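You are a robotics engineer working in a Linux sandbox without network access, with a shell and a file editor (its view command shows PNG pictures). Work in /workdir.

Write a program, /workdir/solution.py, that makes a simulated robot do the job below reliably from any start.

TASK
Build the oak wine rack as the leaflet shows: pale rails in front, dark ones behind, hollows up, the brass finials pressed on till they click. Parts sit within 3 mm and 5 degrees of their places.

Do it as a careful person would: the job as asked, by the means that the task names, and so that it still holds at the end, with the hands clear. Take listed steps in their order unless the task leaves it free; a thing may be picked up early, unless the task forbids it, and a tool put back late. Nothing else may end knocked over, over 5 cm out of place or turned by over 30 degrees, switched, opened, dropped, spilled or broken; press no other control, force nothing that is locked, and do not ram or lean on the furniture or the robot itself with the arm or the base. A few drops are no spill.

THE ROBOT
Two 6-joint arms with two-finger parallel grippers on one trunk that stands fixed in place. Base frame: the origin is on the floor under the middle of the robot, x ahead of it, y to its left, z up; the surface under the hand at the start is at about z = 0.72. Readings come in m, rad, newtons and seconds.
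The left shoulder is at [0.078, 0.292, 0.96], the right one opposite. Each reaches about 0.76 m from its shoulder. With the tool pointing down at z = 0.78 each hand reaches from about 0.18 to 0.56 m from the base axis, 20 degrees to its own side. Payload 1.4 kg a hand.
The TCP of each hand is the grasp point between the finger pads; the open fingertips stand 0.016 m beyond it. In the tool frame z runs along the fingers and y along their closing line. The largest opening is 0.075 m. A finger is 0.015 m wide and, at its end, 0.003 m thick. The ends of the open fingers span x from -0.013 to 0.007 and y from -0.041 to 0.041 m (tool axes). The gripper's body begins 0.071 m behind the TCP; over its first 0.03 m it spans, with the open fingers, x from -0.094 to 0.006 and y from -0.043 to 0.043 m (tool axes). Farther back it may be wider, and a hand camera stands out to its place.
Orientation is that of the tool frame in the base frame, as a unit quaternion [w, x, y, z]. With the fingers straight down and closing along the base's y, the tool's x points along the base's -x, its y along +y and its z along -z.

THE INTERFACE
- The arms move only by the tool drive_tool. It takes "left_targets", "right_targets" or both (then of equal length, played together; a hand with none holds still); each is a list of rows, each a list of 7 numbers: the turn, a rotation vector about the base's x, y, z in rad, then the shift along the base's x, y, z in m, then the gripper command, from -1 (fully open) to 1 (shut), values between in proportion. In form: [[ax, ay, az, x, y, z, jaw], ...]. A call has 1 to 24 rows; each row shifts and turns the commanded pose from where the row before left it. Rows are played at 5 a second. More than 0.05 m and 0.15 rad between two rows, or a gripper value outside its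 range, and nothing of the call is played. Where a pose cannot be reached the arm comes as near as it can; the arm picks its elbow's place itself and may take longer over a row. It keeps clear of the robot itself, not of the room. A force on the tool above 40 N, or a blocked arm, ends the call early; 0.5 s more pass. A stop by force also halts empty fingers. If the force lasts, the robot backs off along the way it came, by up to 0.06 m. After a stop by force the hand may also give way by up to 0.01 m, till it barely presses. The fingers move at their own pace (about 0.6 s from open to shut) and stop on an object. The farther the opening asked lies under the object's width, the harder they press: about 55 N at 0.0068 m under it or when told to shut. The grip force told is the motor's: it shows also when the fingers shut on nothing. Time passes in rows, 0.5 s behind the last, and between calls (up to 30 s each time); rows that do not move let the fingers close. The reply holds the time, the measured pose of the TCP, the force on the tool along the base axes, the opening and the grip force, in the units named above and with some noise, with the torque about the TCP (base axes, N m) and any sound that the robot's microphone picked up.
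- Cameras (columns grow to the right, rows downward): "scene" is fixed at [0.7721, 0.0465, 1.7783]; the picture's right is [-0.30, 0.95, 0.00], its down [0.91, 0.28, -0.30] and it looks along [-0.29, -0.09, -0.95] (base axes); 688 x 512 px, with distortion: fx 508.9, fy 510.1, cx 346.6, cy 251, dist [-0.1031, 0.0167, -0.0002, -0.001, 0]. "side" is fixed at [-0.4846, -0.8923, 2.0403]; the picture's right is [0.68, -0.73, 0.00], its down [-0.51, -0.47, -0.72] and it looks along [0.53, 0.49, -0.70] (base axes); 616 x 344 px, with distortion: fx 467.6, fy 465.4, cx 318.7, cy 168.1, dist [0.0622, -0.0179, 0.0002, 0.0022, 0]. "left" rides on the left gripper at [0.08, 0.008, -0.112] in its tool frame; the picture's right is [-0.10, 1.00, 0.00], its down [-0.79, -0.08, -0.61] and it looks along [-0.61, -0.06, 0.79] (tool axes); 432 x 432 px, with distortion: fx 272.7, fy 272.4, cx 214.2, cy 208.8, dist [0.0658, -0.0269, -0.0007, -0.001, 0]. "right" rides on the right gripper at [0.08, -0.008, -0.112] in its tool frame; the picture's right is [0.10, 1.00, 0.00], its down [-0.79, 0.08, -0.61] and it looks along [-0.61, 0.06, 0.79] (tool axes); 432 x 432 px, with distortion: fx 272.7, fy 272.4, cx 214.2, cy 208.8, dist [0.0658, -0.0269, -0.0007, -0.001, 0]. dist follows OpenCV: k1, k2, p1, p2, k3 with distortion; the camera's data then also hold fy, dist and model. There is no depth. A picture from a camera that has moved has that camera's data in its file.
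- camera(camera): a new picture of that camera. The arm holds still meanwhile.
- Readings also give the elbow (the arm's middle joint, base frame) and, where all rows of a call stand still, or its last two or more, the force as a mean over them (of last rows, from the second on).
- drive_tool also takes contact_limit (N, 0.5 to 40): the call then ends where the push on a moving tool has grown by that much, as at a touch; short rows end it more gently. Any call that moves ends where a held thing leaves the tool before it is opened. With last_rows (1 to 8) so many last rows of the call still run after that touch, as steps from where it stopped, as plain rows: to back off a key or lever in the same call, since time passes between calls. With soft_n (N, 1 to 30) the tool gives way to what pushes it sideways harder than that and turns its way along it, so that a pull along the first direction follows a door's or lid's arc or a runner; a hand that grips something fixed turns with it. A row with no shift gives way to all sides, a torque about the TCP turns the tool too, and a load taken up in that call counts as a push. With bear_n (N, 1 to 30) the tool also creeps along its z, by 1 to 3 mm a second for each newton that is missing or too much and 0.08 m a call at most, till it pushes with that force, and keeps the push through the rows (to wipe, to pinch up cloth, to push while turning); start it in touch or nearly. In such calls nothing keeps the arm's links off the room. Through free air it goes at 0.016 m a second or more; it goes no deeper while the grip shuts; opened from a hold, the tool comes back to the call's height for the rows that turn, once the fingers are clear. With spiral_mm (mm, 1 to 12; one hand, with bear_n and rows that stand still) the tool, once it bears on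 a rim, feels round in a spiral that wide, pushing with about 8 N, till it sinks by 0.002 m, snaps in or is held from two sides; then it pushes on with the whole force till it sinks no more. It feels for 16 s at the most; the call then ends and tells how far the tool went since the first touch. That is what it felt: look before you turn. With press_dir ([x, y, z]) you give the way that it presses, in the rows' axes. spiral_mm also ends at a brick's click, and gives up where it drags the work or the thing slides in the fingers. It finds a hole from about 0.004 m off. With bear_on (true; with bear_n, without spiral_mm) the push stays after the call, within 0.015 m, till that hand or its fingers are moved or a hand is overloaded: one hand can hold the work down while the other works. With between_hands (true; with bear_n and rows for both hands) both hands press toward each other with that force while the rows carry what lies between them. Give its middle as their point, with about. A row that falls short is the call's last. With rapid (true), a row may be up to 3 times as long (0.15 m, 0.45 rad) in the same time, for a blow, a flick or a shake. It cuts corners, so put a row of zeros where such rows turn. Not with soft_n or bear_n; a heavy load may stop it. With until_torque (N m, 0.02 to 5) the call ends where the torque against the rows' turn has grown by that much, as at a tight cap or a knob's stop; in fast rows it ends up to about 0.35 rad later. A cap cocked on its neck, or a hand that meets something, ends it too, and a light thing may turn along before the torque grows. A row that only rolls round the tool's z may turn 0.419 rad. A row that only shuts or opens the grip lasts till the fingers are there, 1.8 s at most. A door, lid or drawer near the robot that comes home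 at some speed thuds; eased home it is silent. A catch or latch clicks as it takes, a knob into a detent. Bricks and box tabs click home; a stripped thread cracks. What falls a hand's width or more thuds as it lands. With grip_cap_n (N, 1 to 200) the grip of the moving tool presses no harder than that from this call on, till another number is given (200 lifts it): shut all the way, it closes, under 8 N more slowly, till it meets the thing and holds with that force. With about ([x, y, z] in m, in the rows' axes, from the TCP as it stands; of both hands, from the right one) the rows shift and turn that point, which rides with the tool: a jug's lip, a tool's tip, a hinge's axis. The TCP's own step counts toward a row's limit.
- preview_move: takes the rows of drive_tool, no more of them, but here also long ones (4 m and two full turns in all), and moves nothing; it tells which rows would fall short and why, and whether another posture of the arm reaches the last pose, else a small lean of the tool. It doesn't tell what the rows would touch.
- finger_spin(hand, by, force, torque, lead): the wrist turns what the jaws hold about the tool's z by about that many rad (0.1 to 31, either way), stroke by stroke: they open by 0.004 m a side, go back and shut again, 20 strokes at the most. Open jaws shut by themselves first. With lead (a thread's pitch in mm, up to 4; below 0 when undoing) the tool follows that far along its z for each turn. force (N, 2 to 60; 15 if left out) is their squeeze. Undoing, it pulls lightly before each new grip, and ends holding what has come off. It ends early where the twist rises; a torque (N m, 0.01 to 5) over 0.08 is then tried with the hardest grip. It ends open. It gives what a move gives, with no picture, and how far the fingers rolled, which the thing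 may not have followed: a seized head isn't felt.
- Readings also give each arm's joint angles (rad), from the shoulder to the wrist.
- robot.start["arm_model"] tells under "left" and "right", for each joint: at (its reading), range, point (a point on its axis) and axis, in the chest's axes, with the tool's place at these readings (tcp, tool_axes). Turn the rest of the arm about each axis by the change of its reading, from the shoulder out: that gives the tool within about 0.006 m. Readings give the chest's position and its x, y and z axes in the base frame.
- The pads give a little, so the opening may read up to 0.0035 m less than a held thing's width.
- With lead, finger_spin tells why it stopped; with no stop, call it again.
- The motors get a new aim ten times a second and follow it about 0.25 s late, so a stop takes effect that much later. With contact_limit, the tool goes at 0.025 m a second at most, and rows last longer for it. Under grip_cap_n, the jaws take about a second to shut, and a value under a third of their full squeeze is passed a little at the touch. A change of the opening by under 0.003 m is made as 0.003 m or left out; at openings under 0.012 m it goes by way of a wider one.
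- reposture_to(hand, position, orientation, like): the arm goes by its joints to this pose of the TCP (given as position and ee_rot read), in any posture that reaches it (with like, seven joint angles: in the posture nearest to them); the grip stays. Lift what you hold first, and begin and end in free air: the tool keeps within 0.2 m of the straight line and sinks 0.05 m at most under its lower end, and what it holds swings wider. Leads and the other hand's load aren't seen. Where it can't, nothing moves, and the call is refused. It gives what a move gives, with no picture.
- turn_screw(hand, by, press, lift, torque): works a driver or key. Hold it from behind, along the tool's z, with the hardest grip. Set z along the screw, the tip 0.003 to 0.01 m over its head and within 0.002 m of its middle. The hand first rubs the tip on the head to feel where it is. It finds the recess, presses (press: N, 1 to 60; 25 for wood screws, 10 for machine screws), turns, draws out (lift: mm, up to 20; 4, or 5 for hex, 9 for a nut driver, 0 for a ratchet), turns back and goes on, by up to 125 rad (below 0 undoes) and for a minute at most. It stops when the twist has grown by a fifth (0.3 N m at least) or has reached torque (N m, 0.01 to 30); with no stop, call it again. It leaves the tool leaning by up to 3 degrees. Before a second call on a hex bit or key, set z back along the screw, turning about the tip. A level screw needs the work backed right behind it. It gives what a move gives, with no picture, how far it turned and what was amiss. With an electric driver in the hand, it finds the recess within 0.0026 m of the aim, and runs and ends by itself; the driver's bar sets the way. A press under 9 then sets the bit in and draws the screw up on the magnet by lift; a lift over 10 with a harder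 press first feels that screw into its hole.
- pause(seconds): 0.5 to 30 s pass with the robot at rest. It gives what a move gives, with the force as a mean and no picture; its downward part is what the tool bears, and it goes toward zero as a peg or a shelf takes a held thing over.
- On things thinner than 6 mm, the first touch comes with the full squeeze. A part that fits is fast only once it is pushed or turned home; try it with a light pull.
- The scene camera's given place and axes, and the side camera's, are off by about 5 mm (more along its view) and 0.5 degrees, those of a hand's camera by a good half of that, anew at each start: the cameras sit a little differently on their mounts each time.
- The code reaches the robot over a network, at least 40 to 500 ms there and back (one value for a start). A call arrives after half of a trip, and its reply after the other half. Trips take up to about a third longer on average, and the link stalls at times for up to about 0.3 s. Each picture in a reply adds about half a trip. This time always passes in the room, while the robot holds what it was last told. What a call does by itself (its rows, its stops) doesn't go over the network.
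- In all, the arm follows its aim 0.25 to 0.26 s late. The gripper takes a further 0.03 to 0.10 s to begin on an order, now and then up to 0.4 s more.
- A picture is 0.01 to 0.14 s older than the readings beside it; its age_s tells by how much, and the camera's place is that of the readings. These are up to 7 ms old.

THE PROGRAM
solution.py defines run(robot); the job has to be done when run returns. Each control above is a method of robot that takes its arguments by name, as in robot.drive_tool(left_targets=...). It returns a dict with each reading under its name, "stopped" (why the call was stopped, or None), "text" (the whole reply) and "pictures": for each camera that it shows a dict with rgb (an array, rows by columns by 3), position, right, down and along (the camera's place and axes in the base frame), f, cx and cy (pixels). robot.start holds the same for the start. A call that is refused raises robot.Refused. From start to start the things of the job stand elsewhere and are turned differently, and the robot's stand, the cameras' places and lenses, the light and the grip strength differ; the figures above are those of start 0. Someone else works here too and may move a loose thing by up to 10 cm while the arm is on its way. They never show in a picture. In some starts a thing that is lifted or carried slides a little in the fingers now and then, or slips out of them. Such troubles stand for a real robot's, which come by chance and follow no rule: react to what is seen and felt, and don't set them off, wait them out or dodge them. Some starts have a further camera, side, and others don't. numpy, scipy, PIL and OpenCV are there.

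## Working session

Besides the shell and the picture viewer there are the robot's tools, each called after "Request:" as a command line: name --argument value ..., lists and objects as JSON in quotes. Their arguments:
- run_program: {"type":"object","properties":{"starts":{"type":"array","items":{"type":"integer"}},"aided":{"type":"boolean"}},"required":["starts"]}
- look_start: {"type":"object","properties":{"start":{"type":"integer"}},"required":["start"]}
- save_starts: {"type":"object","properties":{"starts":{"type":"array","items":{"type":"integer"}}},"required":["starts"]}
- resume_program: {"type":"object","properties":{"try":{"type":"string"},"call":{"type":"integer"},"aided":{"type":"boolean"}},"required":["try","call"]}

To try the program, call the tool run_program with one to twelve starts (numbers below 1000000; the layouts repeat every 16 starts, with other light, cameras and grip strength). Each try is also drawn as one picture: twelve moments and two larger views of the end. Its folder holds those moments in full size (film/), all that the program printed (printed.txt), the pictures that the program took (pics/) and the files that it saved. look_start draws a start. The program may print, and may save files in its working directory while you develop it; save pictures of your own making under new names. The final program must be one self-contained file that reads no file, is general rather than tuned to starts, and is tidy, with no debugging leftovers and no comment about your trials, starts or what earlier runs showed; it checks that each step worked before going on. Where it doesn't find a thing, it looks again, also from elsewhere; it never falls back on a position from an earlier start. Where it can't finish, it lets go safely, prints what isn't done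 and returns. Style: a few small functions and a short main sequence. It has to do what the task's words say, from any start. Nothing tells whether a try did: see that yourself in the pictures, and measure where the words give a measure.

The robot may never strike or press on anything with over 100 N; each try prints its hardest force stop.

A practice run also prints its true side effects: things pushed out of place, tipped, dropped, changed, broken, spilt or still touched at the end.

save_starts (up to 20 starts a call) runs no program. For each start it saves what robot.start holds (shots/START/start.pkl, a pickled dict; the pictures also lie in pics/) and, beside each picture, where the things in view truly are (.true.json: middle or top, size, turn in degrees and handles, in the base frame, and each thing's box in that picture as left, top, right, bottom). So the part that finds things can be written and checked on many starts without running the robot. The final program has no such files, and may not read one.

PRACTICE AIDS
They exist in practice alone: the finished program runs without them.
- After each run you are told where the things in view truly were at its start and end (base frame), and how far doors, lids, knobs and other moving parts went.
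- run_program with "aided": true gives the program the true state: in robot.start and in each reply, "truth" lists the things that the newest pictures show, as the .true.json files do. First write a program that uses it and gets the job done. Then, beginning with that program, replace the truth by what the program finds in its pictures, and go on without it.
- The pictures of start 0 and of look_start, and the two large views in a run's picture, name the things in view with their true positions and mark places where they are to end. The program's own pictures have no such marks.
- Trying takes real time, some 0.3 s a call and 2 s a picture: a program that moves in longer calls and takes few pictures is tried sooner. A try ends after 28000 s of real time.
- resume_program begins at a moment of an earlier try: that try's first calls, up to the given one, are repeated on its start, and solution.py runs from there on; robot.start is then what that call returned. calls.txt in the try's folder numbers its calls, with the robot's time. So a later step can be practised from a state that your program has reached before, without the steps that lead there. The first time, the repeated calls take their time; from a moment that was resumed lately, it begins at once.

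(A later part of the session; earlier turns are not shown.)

```bash
cd /workdir && cat src/c_vision.py src/d_belief.py
```

```text
# ---------------------------------------------------------------- pictures

TO_FEATURES = np.array([[0.2, 0.3, 0.1], [1.1, -1.1, 0.0], [0.0, 0.8, -0.8]], np.float32)
LIGHT = np.array([0.1, 0.0, 0.4])
SEEMING = np.array([0.2, 0.2, 0.4])


class View:
    """One picture with its lens and the pose of its camera."""

    def __init__(self, picture, camera=None):
        self.rgb, self.camera = np.asarray(picture["rgb"]), camera
        self.focal = np.array([picture["f"], picture.get("fy", picture["f"])])
        self.centre = np.array([picture["cx"], picture["cy"]])
        self.dist = np.array(picture.get("dist", np.zeros(5)), float)
        axes = np.array([picture["right"], picture["down"], picture["along"]], float).T
        self.pose = pose(picture["position"], Rotation.from_matrix(axes).as_matrix())
        self.features = self.rgb.astype(np.float32) @ TO_FEATURES.T
        self.free = np.ones(self.rgb.shape[:2], np.uint8)

    def project(self, points):
        """Pixels of points in the base frame; far off the picture for those out of sight."""
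        p = apply(inv(self.pose), points)
        x, y = (p[:, :2] / np.maximum(p[:, 2:], 1e-4)).T
        k1, k2, p1, p2, k3 = self.dist
        r2 = np.minimum(x * x + y * y, 1.5)
        k = 1 + r2 * (k1 + r2 * (k2 + r2 * k3))
        bent = np.c_[x * k + 2 * p1 * x * y + p2 * (r2 + 2 * x * x), y * k + p1 * (r2 + 2 * y * y) + 2 * p2 * x * y]
        return np.where(p[:, 2:] > 0.01, np.clip(bent, -9, 9), 9) * self.focal + self.centre

    def rays(self, pixels):
        if not len(pixels):
            return np.zeros((0, 3))
        flat = cv2.undistortPoints(((pixels - self.centre) / self.focal)[:, None], np.eye(3), self.dist)[:, 0]
        return unit(np.c_[flat, np.ones(len(flat))]) @ self.pose[:3, :3].T

    def sample(self, image, pixels):
        pixels = pixels.astype(np.float32)
        return cv2.remap(image, pixels[..., 0], pixels[..., 1], cv2.INTER_LINEAR, borderMode=cv2.BORDER_REPLICATE)

    def shows(self, pixels, border=4):
        size = np.array(self.free.shape[::-1])
        inside = ((pixels > border) & (pixels < size - 1 - border)).all(1)
        u, v = np.clip(pixels, 0, size - 1).round().astype(int).T
        return inside & (self.free[v, u] > 0)

    def hide(self, things):
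        """Mark what the things may cover, with some pixels to spare."""
        for thing in things:
            T = thing.pose
            for solid in thing.shape.solids:
                if solid.radius:
                    points = apply(T, solid.outline(apply(inv(T), self.pose[:3, 3]))[0][::12])
                else:
                    points = apply(T, solid.corners)
                points = points[apply(inv(self.pose), points)[:, 2] > 0.011]
                if len(points) > 2:
                    hull = cv2.convexHull(self.project(points).round().astype(np.int32))
                    cv2.fillConvexPoly(self.free, hull, 0)
                    cv2.polylines(self.free, [hull], True, 0, 7)

    def expect(self, things, pixels):
        """Index of the thing, normal and colour that the model puts at each pixel."""
        _, index, normal, colour = cast(things, self.pose[:3, 3], self.rays(pixels))
        colour[index < 0], normal[index < 0] = PALETTE["table"], Z
        return index, normal, colour


class Edges:
    """Points on the model's edges that a view should show, and where it does show them."""

    def __init__(self, view, things, spacing=3.0):
        self.view, self.things, eye = view, things, view.pose[:3, 3]
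        rows = [thing.shape.edges_from(apply(inv(thing.pose), eye)) for thing in things]
        owner = np.concatenate([np.full(len(r), i) for i, r in enumerate(rows)])
        points = np.vstack([apply(t.pose, r[:, :3]) for t, r in zip(things, rows)])
        steps = np.vstack([r[:, 3:6] @ t.pose[:3, :3].T for t, r in zip(things, rows)])
        rows = np.vstack(rows)
        pixels = view.project(points)
        along = view.project(points + steps) - pixels
        stride = 2 ** np.clip(np.round(np.log2(spacing / (np.linalg.norm(along, axis=1) + 1e-6))), 0, 9)
        keep = np.flatnonzero(view.shows(pixels) & (rows[:, 6] % stride == 0))
        sight = points[keep] - eye
        keep = keep[cast(things, eye, unit(sight))[0] > np.linalg.norm(sight, axis=1) - 0.002]
        across = unit(along[keep]) @ [[0, 1], [-1, 0]]
        sides = view.expect(things, np.vstack([pixels[keep] + s * across for s in (-1.5, 1.5)]))
        index, normal, colour = (np.stack(np.split(a, 2)) for a in sides)
        own, lit = (index == owner[keep]) * 1.0, colour * (0.62 + normal @ LIGHT)[..., None]
        shading = (colour[0] == colour[1]).all(1)
        real = own.any(0) & ~(shading & ((normal[0] * normal[1]).sum(1) > 0.75))
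        self.local, self.owner, self.across = rows[keep[real], :3], owner[keep[real]], across[real]
        self.contrast = np.where(shading[:, None], colour[0], lit[1] - lit[0])[real] @ TO_FEATURES.T
        self.shading, self.outward = shading[real], (own[0] - own[1])[real]
        self.found = self.weight = self.reach = None

    def points(self):
        poses = np.array([thing.pose for thing in self.things])[self.owner]
        return np.einsum("nij,nj->ni", poses[:, :3, :3], self.local) + poses[:, :3, 3]

    def owned_by(self, thing):
        return np.array([thing in (None, other) for other in self.things])[self.owner]

    def rise(self, steps):
        """How much of each step of colour is of the expected kind; mere shading may step either way."""
        rise = np.einsum("nkc,nc->nk", steps, unit(self.contrast))
        return np.where(self.shading[:, None], 0.7 * np.abs(rise), rise)

    def search(self, reach):
        """Find across each edge, within its reach in pixels, the step of colour that the model expects."""
        start = self.view.project(self.points())
        self.found, self.weight, self.reach = start, np.zeros(len(start)), reach * np.ones(len(start))
        if not len(start):
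            return
        offsets = np.arange(-int(self.reach.max()) - 2, int(self.reach.max()) + 2.1, 0.5)
        pixels = start[:, None] + offsets[:, None] * self.across[:, None]
        along = (self.across @ [[0, 1], [-1, 0]])[:, None]
        profile = sum(self.view.sample(self.view.features, pixels + s * along) for s in (-1, 0, 1)) / 3
        slope, offsets = profile[:, 4:] - profile[:, :-4], offsets[2:-2]
        rise = self.rise(slope)
        agree = np.clip(rise / (np.linalg.norm(slope, axis=2) + 1), 0, 1)
        peak = (rise[:, 1:-1] >= rise[:, :-2]) & (rise[:, 1:-1] > rise[:, 2:])
        far = np.abs(offsets) / self.reach[:, None]
        score = np.where(peak, (rise * agree ** 2 * np.exp(-0.5 * far ** 2) * (far < 1.2))[:, 1:-1], 0)
        rows, k = np.arange(len(start)), score.argmax(1) + 1
        before, best, after = (rise[rows, k + s] for s in (-1, 0, 1))
        shift = offsets[k] + 0.25 * (after - before) / np.maximum(2 * best - before - after, 1e-3)
        good = (score.max(1) > 2.5) & (agree[rows, k] > 0.45)
        self.found = start + np.where(good, shift, 0)[:, None] * self.across
        self.weight = np.where(good & self.view.shows(self.found, 2), np.clip(best / 20, 0, 1), 0)

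    def misfit(self):
        """Pixels by which each edge was found off the model."""
        return ((self.found - self.view.project(self.points())) * self.across).sum(1)

    def hits(self):
        return (self.weight > 0) & (np.abs(self.misfit()) < 1.2)

    def slopes(self, direction):
        """Pixels by which each point moves in its direction as each number in the belief changes."""
        points, view = self.points(), self.view
        p = apply(inv(view.pose), points)
        a = direction * view.focal / p[:, 2:]
        slope = np.c_[a, -(a * p[:, :2]).sum(1) / p[:, 2]] @ view.pose[:3, :3].T
        relative = np.array([thing.motion() for thing in self.things]) - view.camera.motion()
        return np.einsum("ni,nij->nj", np.c_[slope, np.cross(points, slope)], relative[self.owner])

    def evidence(self, J, left):
        """The normal equations of what is left of the misfit; each thing may seem a bit shifted or swollen."""
        w = self.weight / (self.reach ** 2 / 4 + 2 * left ** 2)
        A = np.c_[J, left]
        total = (A.T * w) @ A
        for own in self.owner == np.unique(self.owner)[:, None]:
            N = np.c_[self.across, self.outward][own]
            B = (N.T * w[own]) @ A[own]
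            total -= B.T @ np.linalg.solve((N.T * w[own]) @ N + np.diag(SEEMING ** -2), B)
        return total

    def votes(self, steps, blur):
        """How much contrast the edges would lie on after each of these steps of the belief."""
        if not len(self.owner):
            return np.zeros(len(steps))
        shifts = np.stack([self.slopes(axis) @ steps.T for axis in np.eye(2)], -1)
        pixels, side = self.view.project(self.points())[:, None] + shifts, 1.2 * blur * self.across[:, None]
        image = cv2.GaussianBlur(self.view.features, (0, 0), blur)
        step = self.view.sample(image, pixels + side) - self.view.sample(image, pixels - side)
        rise = self.rise(step)
        return np.clip(rise * np.abs(rise) / (np.linalg.norm(step, axis=2) + 1) / 20, -0.5, 1).sum(0)


class FingerEdges(Edges):
    """The outer edges of the dark fingers in their own camera's view."""

    def __init__(self, view, arm):
        corners = np.array([[6.1, 0, 13.9], [6.1, 2.4, 13.9], [6.1, 7.2, -12.5], [6.1, 25.1, -56.1]]) * MM + Y * arm.opening / 2
        shares = [np.linspace(0.4, 0.6, 3), np.linspace(0.08, 0.92, 14), np.linspace(0.08, 0.85, 22)]
        rows = np.array([[*(a + (b - a) * share), *unit(b - a) * MM] for a, b, some in zip(corners, corners[1:], shares) for share in some])
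        rows = np.vstack([rows, rows * [1, -1, 1, -1, 1, -1]])
        self.view, self.things, self.local, self.owner = view, [arm], rows[:, :3], np.zeros(len(rows), int)
        along = view.project(apply(arm.pose, rows[:, :3] + rows[:, 3:])) - view.project(self.points())
        self.across, self.contrast = unit(along) @ [[0, -1], [1, 0]], np.tile([1.0, 0.1, 0.1], (len(rows), 1))
        self.shading, self.outward = np.zeros(len(rows), bool), np.zeros(len(rows))
# ---------------------------------------------------------------- estimation


class Belief:
    """One Gaussian over everything that the pictures correct, six numbers to a slot."""

    def __init__(self, slots):
        self.mean, self.cov, self.used = np.zeros(6 * slots), np.zeros((6 * slots, 6 * slots)), 0

    def slot(self, cov):
        self.used += 6
        slot = slice(self.used - 6, self.used)
        self.fade(slot, 0, cov)
        return slot

    def fade(self, slot, keep, cov):
        """Keep only a share of what a slot has learnt, and add uncertainty."""
        self.mean[slot] *= keep
        self.cov[slot] *= keep
        self.cov[:, slot] *= keep
        self.cov[slot, slot] += cov


class Frame:
    """A thing or camera with an uncertain pose, at rest or riding on a carrier."""

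    def __init__(self, belief, guess, cov, carrier=None, kind=None, shape=None):
        self.belief, self.kind, self.shape, self.slot = belief, kind, shape, belief.slot(cov)
        self.guess, self.carrier = guess, carrier

    def reset(self, guess, cov, carrier=None):
        self.belief.fade(self.slot, 0, cov)
        self.guess, self.carrier = guess, carrier

    def loosen(self, cov):
        self.belief.fade(self.slot, 1, cov)

    @property
    def local(self):
        return nudge(self.guess, self.belief.mean[self.slot])

    @property
    def pose(self):
        return self.carrier.pose @ self.local if self.carrier else self.local

    def motion(self):
        """The frame's twist about the origin for a change of each number in the belief."""
        twists = self.carrier.motion() if self.carrier else np.zeros((6, len(self.belief.mean)))
        R = self.carrier.pose[:3, :3] if self.carrier else np.eye(3)
        twists[:, self.slot] = np.block([[R, np.cross(self.pose[:3, 3], R.T).T], [0 * R, R]])
        return twists


def fit(belief, views, trace, reaches, start=0.0):
    """Correct the belief, beginning start away from it, till the model's edges lie on those in the views."""
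    prior, cov = belief.mean, belief.cov
    belief.mean = prior + start
    for reach in reaches:
        for view in views:
            view.pose = view.camera.pose
        edges = [trace(view, 5 if reach > 5 else 3) for view in views]
        slopes = [e.slopes(e.across) for e in edges]
        for e, J in zip(edges, slopes):
            e.search(np.minimum(reach, 2 + 3 * np.sqrt(np.abs(((J @ cov) * J).sum(1)))))
        misfits, begun = [e.misfit() for e in edges], belief.mean
        for _ in range(4):
            total = sum(e.evidence(J, misfit - J @ (belief.mean - begun)) for e, J, misfit in zip(edges, slopes, misfits))
            H, pull = total[:-1, :-1], total[:-1, -1]
            posterior = np.linalg.solve(np.eye(len(H)) + cov @ H, cov)
            belief.mean = prior + posterior @ (pull + H @ (belief.mean - prior))
    belief.cov = (posterior + posterior.T) / 2
    for view in views:
        view.pose = view.camera.pose
    return edges


def support(edges, thing=None):
    """The share of a thing's edges between colours that was found in place, or None if few were in view."""
    hits = np.concatenate([e.hits()[e.owned_by(thing) & ~e.shading] for e in edges])
    return hits.mean() if len(hits) >= 20 else None


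def rough_step(belief, views, things, random):
    """A step of the belief, within its uncertainty, that brings the model near the edges in the views."""
    edges = [Edges(view, things, 10) for view in views]
    values, vectors = np.linalg.eigh(belief.cov)
    steps = np.zeros((1, len(values)))
    for size, blur in ((1, 5), (0.4, 3.5), (0.2, 2.5)):
        noise = (random.normal(size=(800, len(values))) * np.sqrt(np.abs(values))) @ vectors.T
        steps = np.vstack([steps, steps[np.arange(800) % len(steps)] + size * noise])
        steps = steps[np.argsort(-sum(e.votes(steps, blur) for e in edges))[:8]]
    return steps[0]


def best_fit(belief, views, things, watched=(), doubts=(), tries=4):
    """Fit, and again with growing doubts about some slots while a view or a watched thing agrees badly."""
    mean, cov, results = belief.mean, belief.cov, []
    random = np.random.default_rng(0)
    for k in range(tries):
        belief.mean, belief.cov = mean.copy(), cov.copy()
        for slot, doubt in doubts:
            belief.fade(slot, 1, k ** 2 * doubt)
        for view in views:
            view.pose = view.camera.pose
        start = rough_step(belief, views, things, random) if k else 0.0
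        edges = fit(belief, views, lambda view, spacing: Edges(view, things, spacing), (12, 7, 4, 2.5, 2), start)
        shares = [s for s in [support([e]) for e in edges] + [support(edges, thing) for thing in watched] if s is not None]
        results.append((np.mean(shares or [0]) - 0.015 * k, belief.mean, belief.cov, edges))
        if min(shares, default=1) > 0.65:
            break
    _, belief.mean, belief.cov, edges = max(results, key=lambda result: result[0])
    if min((s for e in edges if (s := support([e])) is not None), default=0) < 0.55:
        belief.mean, belief.cov = mean, cov
    for view in views:
        view.pose = view.camera.pose
    return edges
```

```bash
cd /workdir && cat src/e_kit.py src/f_body.py src/g_arm.py
```

```text
# ---------------------------------------------------------------- the kit (mm, from the leaflet)

PEGS = [(x, y) for x in (80, -80) for y in (110, -110)]


def peg(x, y, foot, top, colour):
    return [rod((x, y, foot), (x, y, top - 2), 5, colour), rod((x, y, top - 2), (x, y, top), 3, colour)]


def base_shape():
    """The mat with the jig, the base board and its dowels; the origin is on the mat under the board's middle."""
    solids = [box((-210, 120), (-374, 374), (-18, 0), "grey"), box((-99.7, 99.7), (-124.7, 124.7), (0, 15.8), "green")]
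    for s in (-1, 1):
        solids += [box((s * 101, s * 110), (-14, 14), (0, 8), "pale"), box((-14, 14), (s * 126, s * 135), (0, 8), "pale")]
        for t in (-1, 1):
            solids += peg(s * 80, t * 110, 15.8, 58, "pale")
            solids += [box((s * 101, s * 110), (t * 101, t * 135), (0, 8), "pale"),
                       box((s * 76, s * 101), (t * 126, t * 135), (0, 8), "pale"),
                       box((-183, -143), (s * 110 + t * 46, s * 110 + t * 54), (0, 9), "pale")]
    return Shape(solids)


def rail_shape(colour, half):
    radius = (half ** 2 + 12 ** 2) / 24
    cuts = [rod((s * 110, 0, -12), (s * 110, 0, 12), 5.5) for s in (-1, 1)]
    cuts += [rod((s * 48, -12, radius), (s * 48, 12, radius), radius, colour) for s in (-1, 1)]
    lips = [line(np.array([x, -12, 12]) * MM, np.array([x, 12, 12]) * MM) for s in (-1, 1) for x in (s * 48 - half, s * 48 + half)]
    return Shape([box((-125, 125), (-12, 12), (-12, 12), colour, cuts)], lips)


BASE = base_shape()
SHAPES = {
    "pale rail": rail_shape("pale", 16.25),
    "dark rail": rail_shape("dark", 28.6),
    "post": Shape([rod((0, 0, -34), (0, 0, 34), 12, "oak", [rod((0, 0, -34), (0, 0, -14), 5.5)]), *peg(0, 0, 34, 76, "oak")]),
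    "tie": Shape([box((-92, 92), (-12, 12), (-4, 4), "green", [rod((x, 0, -4), (x, 0, 4), 5.5) for x in (-80, 80)])]),
    "finial": Shape([rod((0, 0, -15), (0, 0, -5), 11, "brass", [rod((0, 0, -15), (0, 0, -5), 5.2)]), ball((0, 0, 5), 10.5, "brass")]),
}
WEIGHTS = {"pale rail": 0.8, "dark rail": 0.8, "post": 0.2, "tie": 0.2, "finial": 0.3}
# ---------------------------------------------------------------- the robot's body

AXES = np.array([Z, Y, Y, Y, Z, X])
LINKS = np.array([[20, 0, 0], [0, 0, 264], [245, 0, 60], [74, 0, 0], [0, 0, 0], [166.3, 0, -44]]) * MM
TOOL = np.array([-Z, Y, X]).T
LIMITS = np.array([[-2.5, -1.53, -1.33, -1.535, -1.535, -2.059], [2.5, 2.05, 1.48, 1.535, 1.535, 2.059]])
PLAY = np.array([3.5, 1, 1, 1, 2.5, 1.5]) * 1e-3
BALLS = np.array([(1, 0, 0, z, 38) for z in (0, 55, 110, 165, 215)] + [(2, 0, 0, 0, 52), (2, 35, 0, 45, 45)]
                 + [(2, x, 0, 60, 36) for x in (85, 125, 165, 205)]
                 + [(3, 0, 0, 0, 44), (3, 40, 0, 30, 35), (3, 74, 0, 62, 40), (4, 0, 0, 0, 40), (4, 40, 0, 0, 36)]
                 + [(6, 84, 0, -116, 22), (6, 56, 0, -108, 12), (6, 38, 0, -106, 12), (6, 20, 0, -106, 12)])
FINGER = [[(6.5, 0, 16), (-7, 0, 16), (6.5, 3, 16), (-7, 3, 16), (6.5, 0, -12), (-28, 0, -12), (6.5, 7.5, -12), (-28, 7.5, -12)],
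          [(6.5, 0, -12), (-28, 0, -12), (6.5, 7.5, -12), (-28, 7.5, -12), (6.5, 25, -56), (-70, 25, -56),
           (6.5, 0, -75), (-72, 0, -75), (6.5, 25, -75), (-72, 25, -75)]]


def link_poses(q):
    """The poses of the six links and the tool at rows of joint angles, seen from the arm's foot."""
    q = np.atleast_2d(q)
    poses, R, p = np.tile(np.eye(4), (7, len(q), 1, 1)), np.eye(3), np.zeros(3)
    for i, axis in enumerate(AXES):
        R = R @ Rotation.from_rotvec(q[:, i, None] * axis).as_matrix()
        poses[i, :, :3, :3], poses[i, :, :3, 3] = R, p
        p = p + R @ LINKS[i]
    poses[6, :, :3, :3], poses[6, :, :3, 3] = R @ TOOL, p
    return poses


def jacobian(links, point):
    """Shift of a point that rides with the tool, and its turn, per radian of each joint."""
    axes = np.einsum("nij,nj->ni", links[:6, :3, :3], AXES)
    return np.c_[np.cross(axes, point - links[:6, :3, 3]), axes].T


def solve_joints(tools):
    """Rows of joint angles for tool poses seen from the arm's foot; NaN out of reach."""
    R = tools[..., :3, :3] @ TOOL.T
    x, y, z = np.moveaxis(tools[..., :3, 3] - R @ LINKS[5], -1, 0)
    swing = np.arctan2(y, x)
    c, s = np.cos(swing)[..., None], np.sin(swing)[..., None]
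    ahead, side = c * R[..., 0, :] + s * R[..., 1, :], c * R[..., 1, :] - s * R[..., 0, :]
    pitch, yaw = np.arctan2(-R[..., 2, 0], ahead[..., 0]), np.arcsin(np.clip(side[..., 0], -1, 1))
    x, z = np.hypot(x, y) - LINKS[0, 0] - LINKS[3, 0] * np.cos(pitch), z + LINKS[3, 0] * np.sin(pitch)
    upper, fore = LINKS[1, 2], np.linalg.norm(LINKS[2])
    with np.errstate(invalid="ignore"):
        bend = np.arccos((x * x + z * z - upper ** 2 - fore ** 2) / (2 * upper * fore))
    shoulder = np.arctan2(x, z) - np.arctan2(fore * np.sin(bend), upper + fore * np.cos(bend))
    elbow = bend - np.arctan2(LINKS[2, 0], LINKS[2, 2])
    return np.stack([swing, shoulder, elbow, pitch - shoulder - elbow, yaw, np.arctan2(-side[..., 2], side[..., 1])], -1)


def gravity(q):
    """Roughly the torque of the arm's weight on each joint, in shares of its largest."""
    upper, fore, pitch = (q[..., 1:k].sum(-1) for k in (2, 3, 4))
    wrist = np.cos(pitch) * (0.5 + 0.5 * np.cos(q[..., 4]))
    elbow = 0.7 * np.cos(fore - 0.24) + 0.3 * wrist
    yaw = -np.sin(pitch) * np.sin(q[..., 4])
    return np.stack([0 * upper, 0.55 * np.sin(upper) + 0.45 * elbow, elbow, wrist, yaw, 0 * upper], -1)


def margin(q):
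    """How far rows of joint angles are from the nearest limit."""
    return np.nan_to_num(np.minimum(q - LIMITS[0], LIMITS[1] - q).min(-1), nan=-9.0)


@functools.lru_cache(None)
def jaw_shape(opening):
    """The gripper at an opening in mm, in the tool's frame."""
    fingers = [convex((np.array(piece) + [0, opening / 2, 0]) * [MM, s * MM, MM], "black") for piece in FINGER for s in (-1, 1)]
    return Shape(fingers + [box((-94, 6), (-43, 43), (-101, -63), "black")])


@functools.lru_cache(None)
def hand_points(opening):
    """Rows of centre and radius for balls that outline the gripper and its camera."""
    jaws = jaw_shape(opening)
    points = np.vstack([jaws.skin[jaws.skin[:, 2] > -0.1], *[solid.corners for solid in jaws.solids]])
    return np.vstack([np.c_[points, np.zeros(len(points))], BALLS[BALLS[:, 0] == 6, 1:] * MM])


LINK_SHAPES = {i: Shape([ball(row[1:4], row[4], "black") for row in BALLS if row[0] == i]) for i in (1, 2, 3, 4, 6)}
LAG = np.array([4.5, 18, 11, 9, 9, 5]) * 1e-3
JERK = np.array([1.2, 3, 3, 2.5, 2, 2]) * 1e-3
STIFFNESS = np.array([80, 80, 80, 10, 10, 10])
DRIFT = np.array([2, 2, 2, 3, 3, 3]) * 1e-3
SAG = np.array([0, 1, 1, 1, 0.5, 0]) * DEG
STAND = Shape([box((-100, 158), (-450, 450), (-140, -70), "black"), rod((-45, 0, -900), (-45, 0, 650), 50, "black")])
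# ---------------------------------------------------------------- one arm


def read_pose(reply, side):
    w, x, y, z = reply[side + "_ee_rot"]
    return pose(reply[side + "_position"], Rotation.from_quat([x, y, z, w]).as_matrix())


class Arm:
    """What is known of one arm: its command, its reading, and how both differ from the truth."""

    def __init__(self, belief, start, side):
        self.belief, self.side, self.sign = belief, side, 1 if side == "left" else -1
        model = start["arm_model"][side]
        self.foot = pose(np.round(start["chest position"], 3) + np.multiply(model["point"][0], (1, 1, 0)))
        self.stand = Frame(belief, self.foot, spread(10 * MM, 0.7 * DEG))
        self.offsets = belief.slot(np.eye(6) * (2 * DEG) ** 2)
        self.sag = belief.slot(np.diag(SAG ** 2))
        self.drift = belief.slot(np.diag(DRIFT ** 2))
        self.q = self.angles(model["at"])
        self.mount = inv(self.foot @ link_poses(self.q)[6, 0]) @ View(start["pictures"][side]).pose
        self.camera = Frame(belief, self.mount, spread(3 * MM, 0.3 * DEG), self)
        self.aim, self.command, self.slack = self.q, self.q, np.zeros(6)
        self.lags, self.push, self.held = np.array([LAG, LAG]), np.zeros(3), None
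        self.opening = self.asked = start[side + "_gripper_width"]

    def angles(self, reading):
        """The robot's seven joint readings as the six angles used here."""
        return (np.delete(reading, 2) - np.array([0, 0, 1, 0, 1, 0]) * np.pi / 2) * [-self.sign, 1, 1, 1, self.sign, -self.sign]

    def read(self, tool, q, blur):
        """Take in a reading of the tool's pose, whose turn is rounded by blur, with rough joint angles."""
        links = self.foot @ link_poses(q)[:, 0]
        weights = 1 / np.repeat([0.08 * MM, blur], 3)
        J = jacobian(links, links[6, :3, 3]) * weights[:, None]
        q = q + np.linalg.solve(J.T @ J + np.eye(6) / 0.0006 ** 2, J.T @ (gap(tool, links[6]) * weights))
        moved = np.maximum(np.abs(q - self.q) - 0.001, 0)
        keep = np.exp(-np.linalg.norm(moved) / 2)
        self.belief.fade(self.drift, keep, np.diag((1 - keep ** 2) * DRIFT ** 2 + (0.3 * np.minimum(moved, PLAY)) ** 2))
        self.slack, self.q = np.clip(self.slack - (q - self.q), -PLAY, PLAY), q

    def error(self, q):
        """True joint angles less the read ones."""
        mean = self.belief.mean
        return mean[self.offsets] + mean[self.sag] * gravity(q) + mean[self.drift] + self.slack

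    def links(self, q):
        """True poses of the links and the tool at rows of read joint angles."""
        return self.stand.pose @ link_poses(q + self.error(q))

    @property
    def pose(self):
        return self.links(self.q)[6, 0]

    def joints_for(self, tools):
        """The readings at which the tool truly has these poses."""
        q = solve_joints(inv(self.stand.pose) @ tools)
        return q - self.error(q - self.error(q))

    def jacobian(self, point):
        return jacobian(self.links(self.q)[:, 0], point)

    def lag(self, sign):
        """How far each joint's aim must lead to turn it this way."""
        return sign * np.where(sign > 0, *self.lags)

    def learn_lags(self, before):
        """Learn from a move in free air that began at these joint angles."""
        lead, moved = self.aim - self.q, self.q - before
        for lags, sign in zip(self.lags, (1, -1)):
            slid = (sign * moved > 0.004) & (sign * lead > 0)
            lags += 0.5 * np.where(slid | (sign * lead > lags), np.clip(sign * lead, 0.4 * LAG, 1.8 * LAG) - lags, 0)

    def strained(self):
        """Whether something holds the arm back more than its friction can."""
        return (np.abs(self.aim - self.q) > 1.5 * LAG + 0.012).any()

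    def brace(self, q):
        """What must be added to the aim for the soft joints to bear the load and give the push."""
        links = self.links(q)[:, 0]
        torque = self.push @ jacobian(links, links[6, :3, 3])[:3]
        if self.held:
            torque += WEIGHTS[self.held.kind] * jacobian(links, (links[6] @ self.held.local)[:3, 3])[2]
        return torque / STIFFNESS

    def motion(self):
        twists = self.stand.motion()
        twists[:, self.offsets] = twists[:, self.drift] = self.jacobian(np.zeros(3))
        twists[:, self.sag] = twists[:, self.offsets] * gravity(self.q)
        return twists

    def body(self, q=None):
        """The arm's links and, last, its gripper, as things."""
        links = self.links(self.q if q is None else q)[:, 0]
        jaws = Thing("jaws", jaw_shape(round(self.opening / MM)), links[6], 0.02)
        return [Thing("link", shape, links[i], 0.02) for i, shape in LINK_SHAPES.items()] + [jaws]

    def room(self, q, opening, things):
        """The least room between the things and the arm at rows of joint angles."""
        links, hand = self.links(q), hand_points(round(opening / MM))
        balls = BALLS[(BALLS[:, 0] < 6) & ((BALLS[:, 0] > 1) | (BALLS[:, 3] > 100))]
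        centres = np.einsum("bnij,bj->nbi", links[balls[:, 0]], np.c_[balls[:, 1:4] * MM, np.ones(len(balls))])
        least = clearance(things, centres.reshape(-1, 4)[:, :3], np.tile(balls[:, 4] * MM, len(centres)))
        return clearance(things, carry(links[6], hand[:, :3]), np.tile(hand[:, 3], len(centres)), least)
```

```bash
cd /workdir && cat src/h_rig.py src/i_plan.py
```

```text
# ---------------------------------------------------------------- both arms and the cameras

RESTING = spread([2 * MM, 2 * MM, 0], [0, 0, 0.02])
CREEPING = spread([0.2 * MM, 0.1 * MM, 0.2 * MM], np.array([0.1, 0.3, 0.1]) * DEG)
SLIPPING = spread([2 * MM, 0.2 * MM, 2 * MM], np.array([0.5, 3, 0.5]) * DEG)
REACH = np.array([1.0, 1.0, 0.8, 0.5, 0.4, 0.3])


class Trouble(Exception):
    """A step did not go as planned."""


def between(a, b, step):
    """Rows of joint angles from a to b."""
    return np.linspace(a, b, int(np.linalg.norm((b - a) * REACH) / step) + 2)


def find_path(start, goal, free, random):
    """Joint waypoints from start to goal whose legs are all free, by growing a tree from each end."""
    if free(start, goal):
        return [start, goal]
    trees = [[[start]], [[goal]]]
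    for k in range(400):
        grown, other = trees[k % 2], trees[1 - k % 2]
        wish = start + (goal - start) * random.uniform(-0.1, 1.1) + random.normal(size=6) * (0.1 + k / 400) / REACH ** 0.5
        wish = np.clip(wish, LIMITS[0] + 0.15, LIMITS[1] - 0.15)
        branch = min(grown, key=lambda path: np.linalg.norm((path[-1] - wish) * REACH))
        tip = branch[-1] + (wish - branch[-1]) * min(1, random.uniform(0.1, 0.6) / np.linalg.norm((wish - branch[-1]) * REACH))
        if free(branch[-1], tip):
            grown.append(branch + [tip])
            partner = min(other, key=lambda path: np.linalg.norm((path[-1] - tip) * REACH))
            if free(partner[-1], tip):
                return shorten((grown[-1] + partner[::-1])[::-1 if k % 2 else 1], free)
    raise Trouble("no free way")


def shorten(path, free):
    short = [0]
    while short[-1] < len(path) - 1:
        short.append(next(k for k in range(len(path) - 1, short[-1], -1) if k == short[-1] + 1 or free(path[short[-1]], path[k])))
    return [path[k] for k in short]


def paced(path, speed):
    """A joint path cut into rows that start and end gently."""
    fine = np.vstack([between(a, b, 0.004) for a, b in zip(path, path[1:])])
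    tools = link_poses(fine)[6]
    shifts = np.linalg.norm(np.diff(tools[:, :3, 3], axis=0), axis=1)
    turns = Rotation.from_matrix(tools[1:, :3, :3] @ tools[:-1, :3, :3].transpose(0, 2, 1)).magnitude()
    gone = np.r_[0, np.cumsum(np.maximum(shifts, turns / 3))]
    count = int(1.3 * gone[-1] / (0.2 * speed)) + 1
    share = np.arange(1, count + 1) / count
    share -= 0.3 * np.sin(2 * np.pi * share) / (2 * np.pi)
    return np.stack([np.interp(share * gone[-1], gone, column) for column in fine.T], 1)


class Rig:
    """The robot with all that it believes about itself and the kit."""

    def __init__(self, robot):
        self.robot, self.belief, self.random = robot, Belief(40), np.random.default_rng(0)
        self.arms = [Arm(self.belief, robot.start, side) for side in ("left", "right")]
        self.cameras = {name: Frame(self.belief, View(picture).pose, spread(6 * MM, 0.6 * DEG))
                        for name, picture in robot.start["pictures"].items() if name in ("scene", "side")}
        self.fixtures = [Thing("stand", STAND, pose(robot.start["chest position"]))]
        self.base, self.parts, self.reply = None, [], robot.start

    def other(self, arm):
        return self.arms[arm is self.arms[0]]

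    def obstacles(self, arm=None, but=()):
        """All that an arm must keep clear of; with no arm given, all but the arms."""
        parts = [part for part in self.parts if part not in but and (part.carrier is None or arm and part.carrier is not arm)]
        things = [Thing(part.kind, part.shape, part.pose) for part in [self.base] + parts if part]
        return things + self.fixtures + (self.other(arm).body() if arm else [])

    def take_in(self, reply):
        self.reply = reply
        for arm in self.arms:
            arm.read(read_pose(reply, arm.side), arm.angles(reply[arm.side + "_joint angles"]), 0.0007)
            arm.opening = reply[arm.side + "_gripper_width"]

    def drive(self, arm, aims, opening=None, rest=2):
        """Aim at rows of joint angles, then rest for some rows."""
        arm.asked = arm.asked if opening is None else opening
        commands = [np.clip(aim + arm.brace(aim), LIMITS[0] + 0.002, LIMITS[1] - 0.002) for aim in aims]
        tools = link_poses(np.vstack([arm.command] + commands + commands[-1:] * rest))[6]
        rows = []
        for a, b in zip(tools, tools[1:]):
            shift, angle = np.split(gap(b, a), 2)
            count = int(max(np.linalg.norm(shift) / 0.049, np.linalg.norm(angle) / 0.148)) + 1
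            rows += [[*(angle / count).tolist(), *(shift / count).tolist(), max(1 - arm.asked / 0.0375, -1.0)]] * count
        for k in range(0, len(rows), 24):
            self.take_in(self.robot.drive_tool(**{arm.side + "_targets": rows[k:k + 24]}))
            if self.reply["stopped"]:
                why = self.reply["stopped"]
                self.anchor(arm)
                raise Trouble(why)
        arm.aim, arm.command = aims[-1], commands[-1]

    def follow(self, arm, path, speed, opening=None):
        """Go along joint waypoints, leading each joint by what its friction holds it back."""
        rows, lead, aims = paced([arm.q, *path], speed), arm.aim - arm.q, []
        for a, b in zip(np.vstack([arm.q, rows]), rows):
            lead = lead + (arm.lag(np.sign(b - a)) - lead) * np.clip(np.abs(b - a) / 0.003, 0, 1)
            aims.append(b + lead)
        self.drive(arm, aims, opening)

    def slide(self, arm, goal, speed=0.06, free=True):
        """Go in a straight line to a true pose of the tool."""
        tool, before = arm.pose, arm.q
        path = arm.joints_for(np.array([nudge(tool, share * gap(goal, tool)) for share in np.linspace(0.2, 1, 5)]))
        if margin(path).min() < 0:
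            raise Trouble("out of reach")
        self.follow(arm, path, speed)
        if free:
            arm.learn_lags(before)

    def step(self, arm, change, free=True):
        """Turn some joints a little, and leave the others stuck."""
        lead, lag, before = arm.aim - arm.q, arm.lag(np.sign(change)), arm.q
        self.drive(arm, [arm.aim + change + np.where(lag * lead >= 0.6 * lag ** 2, 0, 0.9 * lag - lead)])
        if free:
            arm.learn_lags(before)

    def settle(self, arm, errors, tolerance):
        """Shrink errors, given with their slopes by the joints, by the few joints whose jerks cost least."""
        for _ in range(10):
            error, J = errors()
            if np.linalg.norm(error) < tolerance or arm.strained():
                break
            plans = []
            for used in itertools.product((0, 1), repeat=6):
                change = np.linalg.solve((J * used).T @ (J * used) + 0.03 ** 2 * np.eye(6), (J * used).T @ error)
                jerks = J * used * JERK * np.where(change * (arm.aim - arm.q) > 0, 1, 1.5)
                plans.append((((error - J @ change) ** 2).sum() + (jerks ** 2).sum(), change))
            cost, change = min(plans, key=lambda plan: plan[0])
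            if cost > 0.85 * error @ error:
                break
            self.step(arm, np.where(np.abs(change) > 1e-6, change, 0))
        return np.linalg.norm(errors()[0])

    def settle_at(self, arm, goal, tolerance=0.0018):
        weights = np.repeat([1, 0.06], 3)
        return self.settle(arm, lambda: (gap(goal, arm.pose) * weights, arm.jacobian(arm.pose[:3, 3]) * weights[:, None]), tolerance)

    def anchor(self, arm):
        """Command the arm by an absolute pose, so that its command is known again."""
        q = np.clip(arm.q, LIMITS[0] + 0.02, LIMITS[1] - 0.02)
        tool = arm.foot @ link_poses(q)[6, 0]
        quaternion = np.roll(Rotation.from_matrix(tool[:3, :3]).as_quat(), 1)
        self.take_in(self.robot.reposture_to(hand=arm.side, position=tool[:3, 3].tolist(), orientation=quaternion.tolist()))
        arm.aim = arm.command = q

    def travel(self, arm, goal, opening=None):
        """Go to joint angles by a way that keeps the arm and its load clear of everything."""
        if margin(goal) < 0:
            raise Trouble("out of reach")
        things = self.obstacles(arm)
        load = None if arm.held is None else apply(arm.held.local, arm.held.shape.skin)
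        widest = max(arm.opening, opening or 0)

        def room(q):
            least = arm.room(q, widest, things)
            return least if load is None else clearance(things, carry(arm.links(q)[6], load), enough=least)

        need = min(0.015, room(arm.q) - 0.002, room(goal) - 0.002)
        path = find_path(arm.q, goal, lambda a, b: room(between(a, b, 0.03)) > need, self.random)
        arm.lags = (arm.lags + LAG) / 2
        self.follow(arm, path[1:], 0.18, opening)

    def view(self, name, picture=None):
        """A new picture, with what the robot covers in it masked."""
        view = View(picture or self.robot.camera(camera=name)["pictures"][name], self.cameras.get(name))
        for arm in self.arms:
            if arm.side == name:
                arm.read(view.pose @ inv(arm.mount), arm.q, 0.0002)
                view.camera = arm.camera
        view.pose = view.camera.pose
        view.hide([thing for arm in self.arms for thing in arm.body()[-1 if arm.side == name else 0:]])
        return view

    def look(self, names, watched=()):
        """Take pictures and correct the belief by them; returns the edges that were sought."""
        return self.study([self.view(name) for name in names], watched)

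    def study(self, views, watched=()):
        for part in watched:
            part.loosen(CREEPING if part.carrier else RESTING / 100)
        doubts = [(arm.drift, np.diag(DRIFT ** 2)) for arm in self.arms if any(view.camera is arm.camera for view in views)]
        doubts += [(part.slot, SLIPPING if part.carrier else RESTING) for part in watched]
        return best_fit(self.belief, views, [self.base] + self.parts, watched, doubts)

    def find_fingers(self, arm, picture):
        """Learn how a hand's camera sits from where it shows the fingers."""
        view = View(picture, arm.camera)
        fit(self.belief, [view], lambda view, _: FingerEdges(view, arm), (20, 14, 10, 7, 5, 3, 2, 2, 2))
# ---------------------------------------------------------------- choosing grips


@dataclass
class Grip:
    """A way to hold a part: the tool's pose in the part's frame."""
    tool: np.ndarray
    width: float
    cost: float = 0.0
    pickable: bool = True

    @property
    def opening(self):
        return self.width + (0.02 if self.pickable else 0.012)


def grips_about(closing, ahead, point, inset, width, cost, pickable=True):
    """Grips that close along one line, with the fingers turned about it in steps."""
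    grips = []
    for angle, flip in itertools.product(np.arange(0, 360, 15) * DEG, (1, -1)):
        z = turn(closing * angle) @ ahead
        across = unit(ahead * (z @ ahead)) if inset else 0 * z
        tool = pose((np.array(point) - inset * across) * MM, np.array([np.cross(flip * closing, z), flip * closing, z]).T)
        grips.append(Grip(tool, width * MM, cost, pickable))
    return grips


def all_grips(kind):
    if kind == "post":
        return [grip for z in (8, 22) for grip in grips_about(Y, -Z, (0, 0, z), 0, 24, 0)]
    if kind == "finial":
        return [grip for grip in grips_about(Y, -Z, (0, 0, 4), 0, 22, 0)]
    if kind == "tie":
        return [grip for x in (0, 25) for grip in grips_about(Y, -Z, (x, 0, 0), 8, 24, x / 100)]
    slant = unit(Y + Z)
    return [grip for x in (0, 90) for grip in grips_about(Y, -Z, (x, 0, 0), 9, 24, x / 200)
            + grips_about(Z, Y, (x, 0, 0), 6, 24, x / 200 + 0.1)
            + grips_about(slant, np.cross(slant, X), (x, 0, 0), 5, 34, x / 200 + 0.1, False)]


def hand_room(grip, opening, thing, backs=(0, 0.02, 0.04)):
    hand = hand_points(round(opening / MM))
    tools = np.array([grip.tool @ pose(-back * Z) for back in backs])
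    return clearance([thing], carry(tools, hand[:, :3]), np.tile(hand[:, 3], len(backs)))


@functools.lru_cache(None)
def grips_of(kind):
    """The grips in which the hand itself stays clear of the part."""
    part = Thing(kind, SHAPES[kind])
    return [grip for grip in all_grips(kind) if hand_room(grip, grip.opening, part) > 0.0055]


@functools.lru_cache(None)
def twins(kind):
    """The turns that leave a part as it was."""
    if kind in ("post", "finial"):
        return np.array([pose(R=turn(Z * angle * DEG)) for angle in range(0, 360, 15)])
    return np.array([pose(R=turn(axis * np.pi)) for axis in ((0 * Z, Z, X, Y) if kind == "tie" else (0 * Z, Z))])


def raised(T, height):
    return pose(Z * height) @ T


def backed(T, distance):
    return T @ pose(-Z * distance)


@dataclass
class Hold:
    """An arm with a grip on a part somewhere, and how well that suits; the tool's pose is part @ twin @ grip."""
    arm: Arm
    grip: Grip
    twin: np.ndarray
    cost: float
    short: float = 0.0

    @property
    def tool(self):
        return self.twin @ self.grip.tool


def strain(q):
    """A cost for joint angles along the last but one axis that come near their limits."""
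    least = margin(q).min(-1)
    return np.where(least > 0.06, (np.maximum(0.35 - least, 0) / 0.3) ** 2 + 0.05 * np.abs(q[..., 0, 4:]).sum(-1), np.inf)


def tightness(room):
    return np.inf if room < 0.0025 else (max(0.012 - room, 0) / 0.012) ** 2


def holds(arm, kind, grips, place, rise, things, shorts=(0.0,)):
    """For each grip that allows it, the best way to have it on a part at place, to lift that and to back off."""
    tools = place @ twins(kind) @ np.array([grip.tool for grip in grips])[:, None]
    stages = np.stack([tools, backed(tools, 0.02), backed(tools, 0.045), raised(tools, rise / 2), raised(tools, rise)], 2)
    q = arm.joints_for(stages)
    costs, found = strain(q), {}
    for i, grip in enumerate(grips):
        best = Hold(arm, grip, None, np.inf)
        for k, short in itertools.product(np.argsort(costs[i]), shorts):
            if costs[i, k] + short * 20 < best.cost - 0.03:
                rows = arm.joints_for(np.r_[raised(stages[i, k, :3], short), stages[i, k, 3:]]) if short else q[i, k]
                cost = costs[i, k] + short * 20 + tightness(arm.room(rows, grip.opening, things))
                best = min(best, Hold(arm, grip, twins(kind)[k], cost, short), key=lambda hold: hold.cost)
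        if best.cost < np.inf:
            found[i] = best
    return found
```

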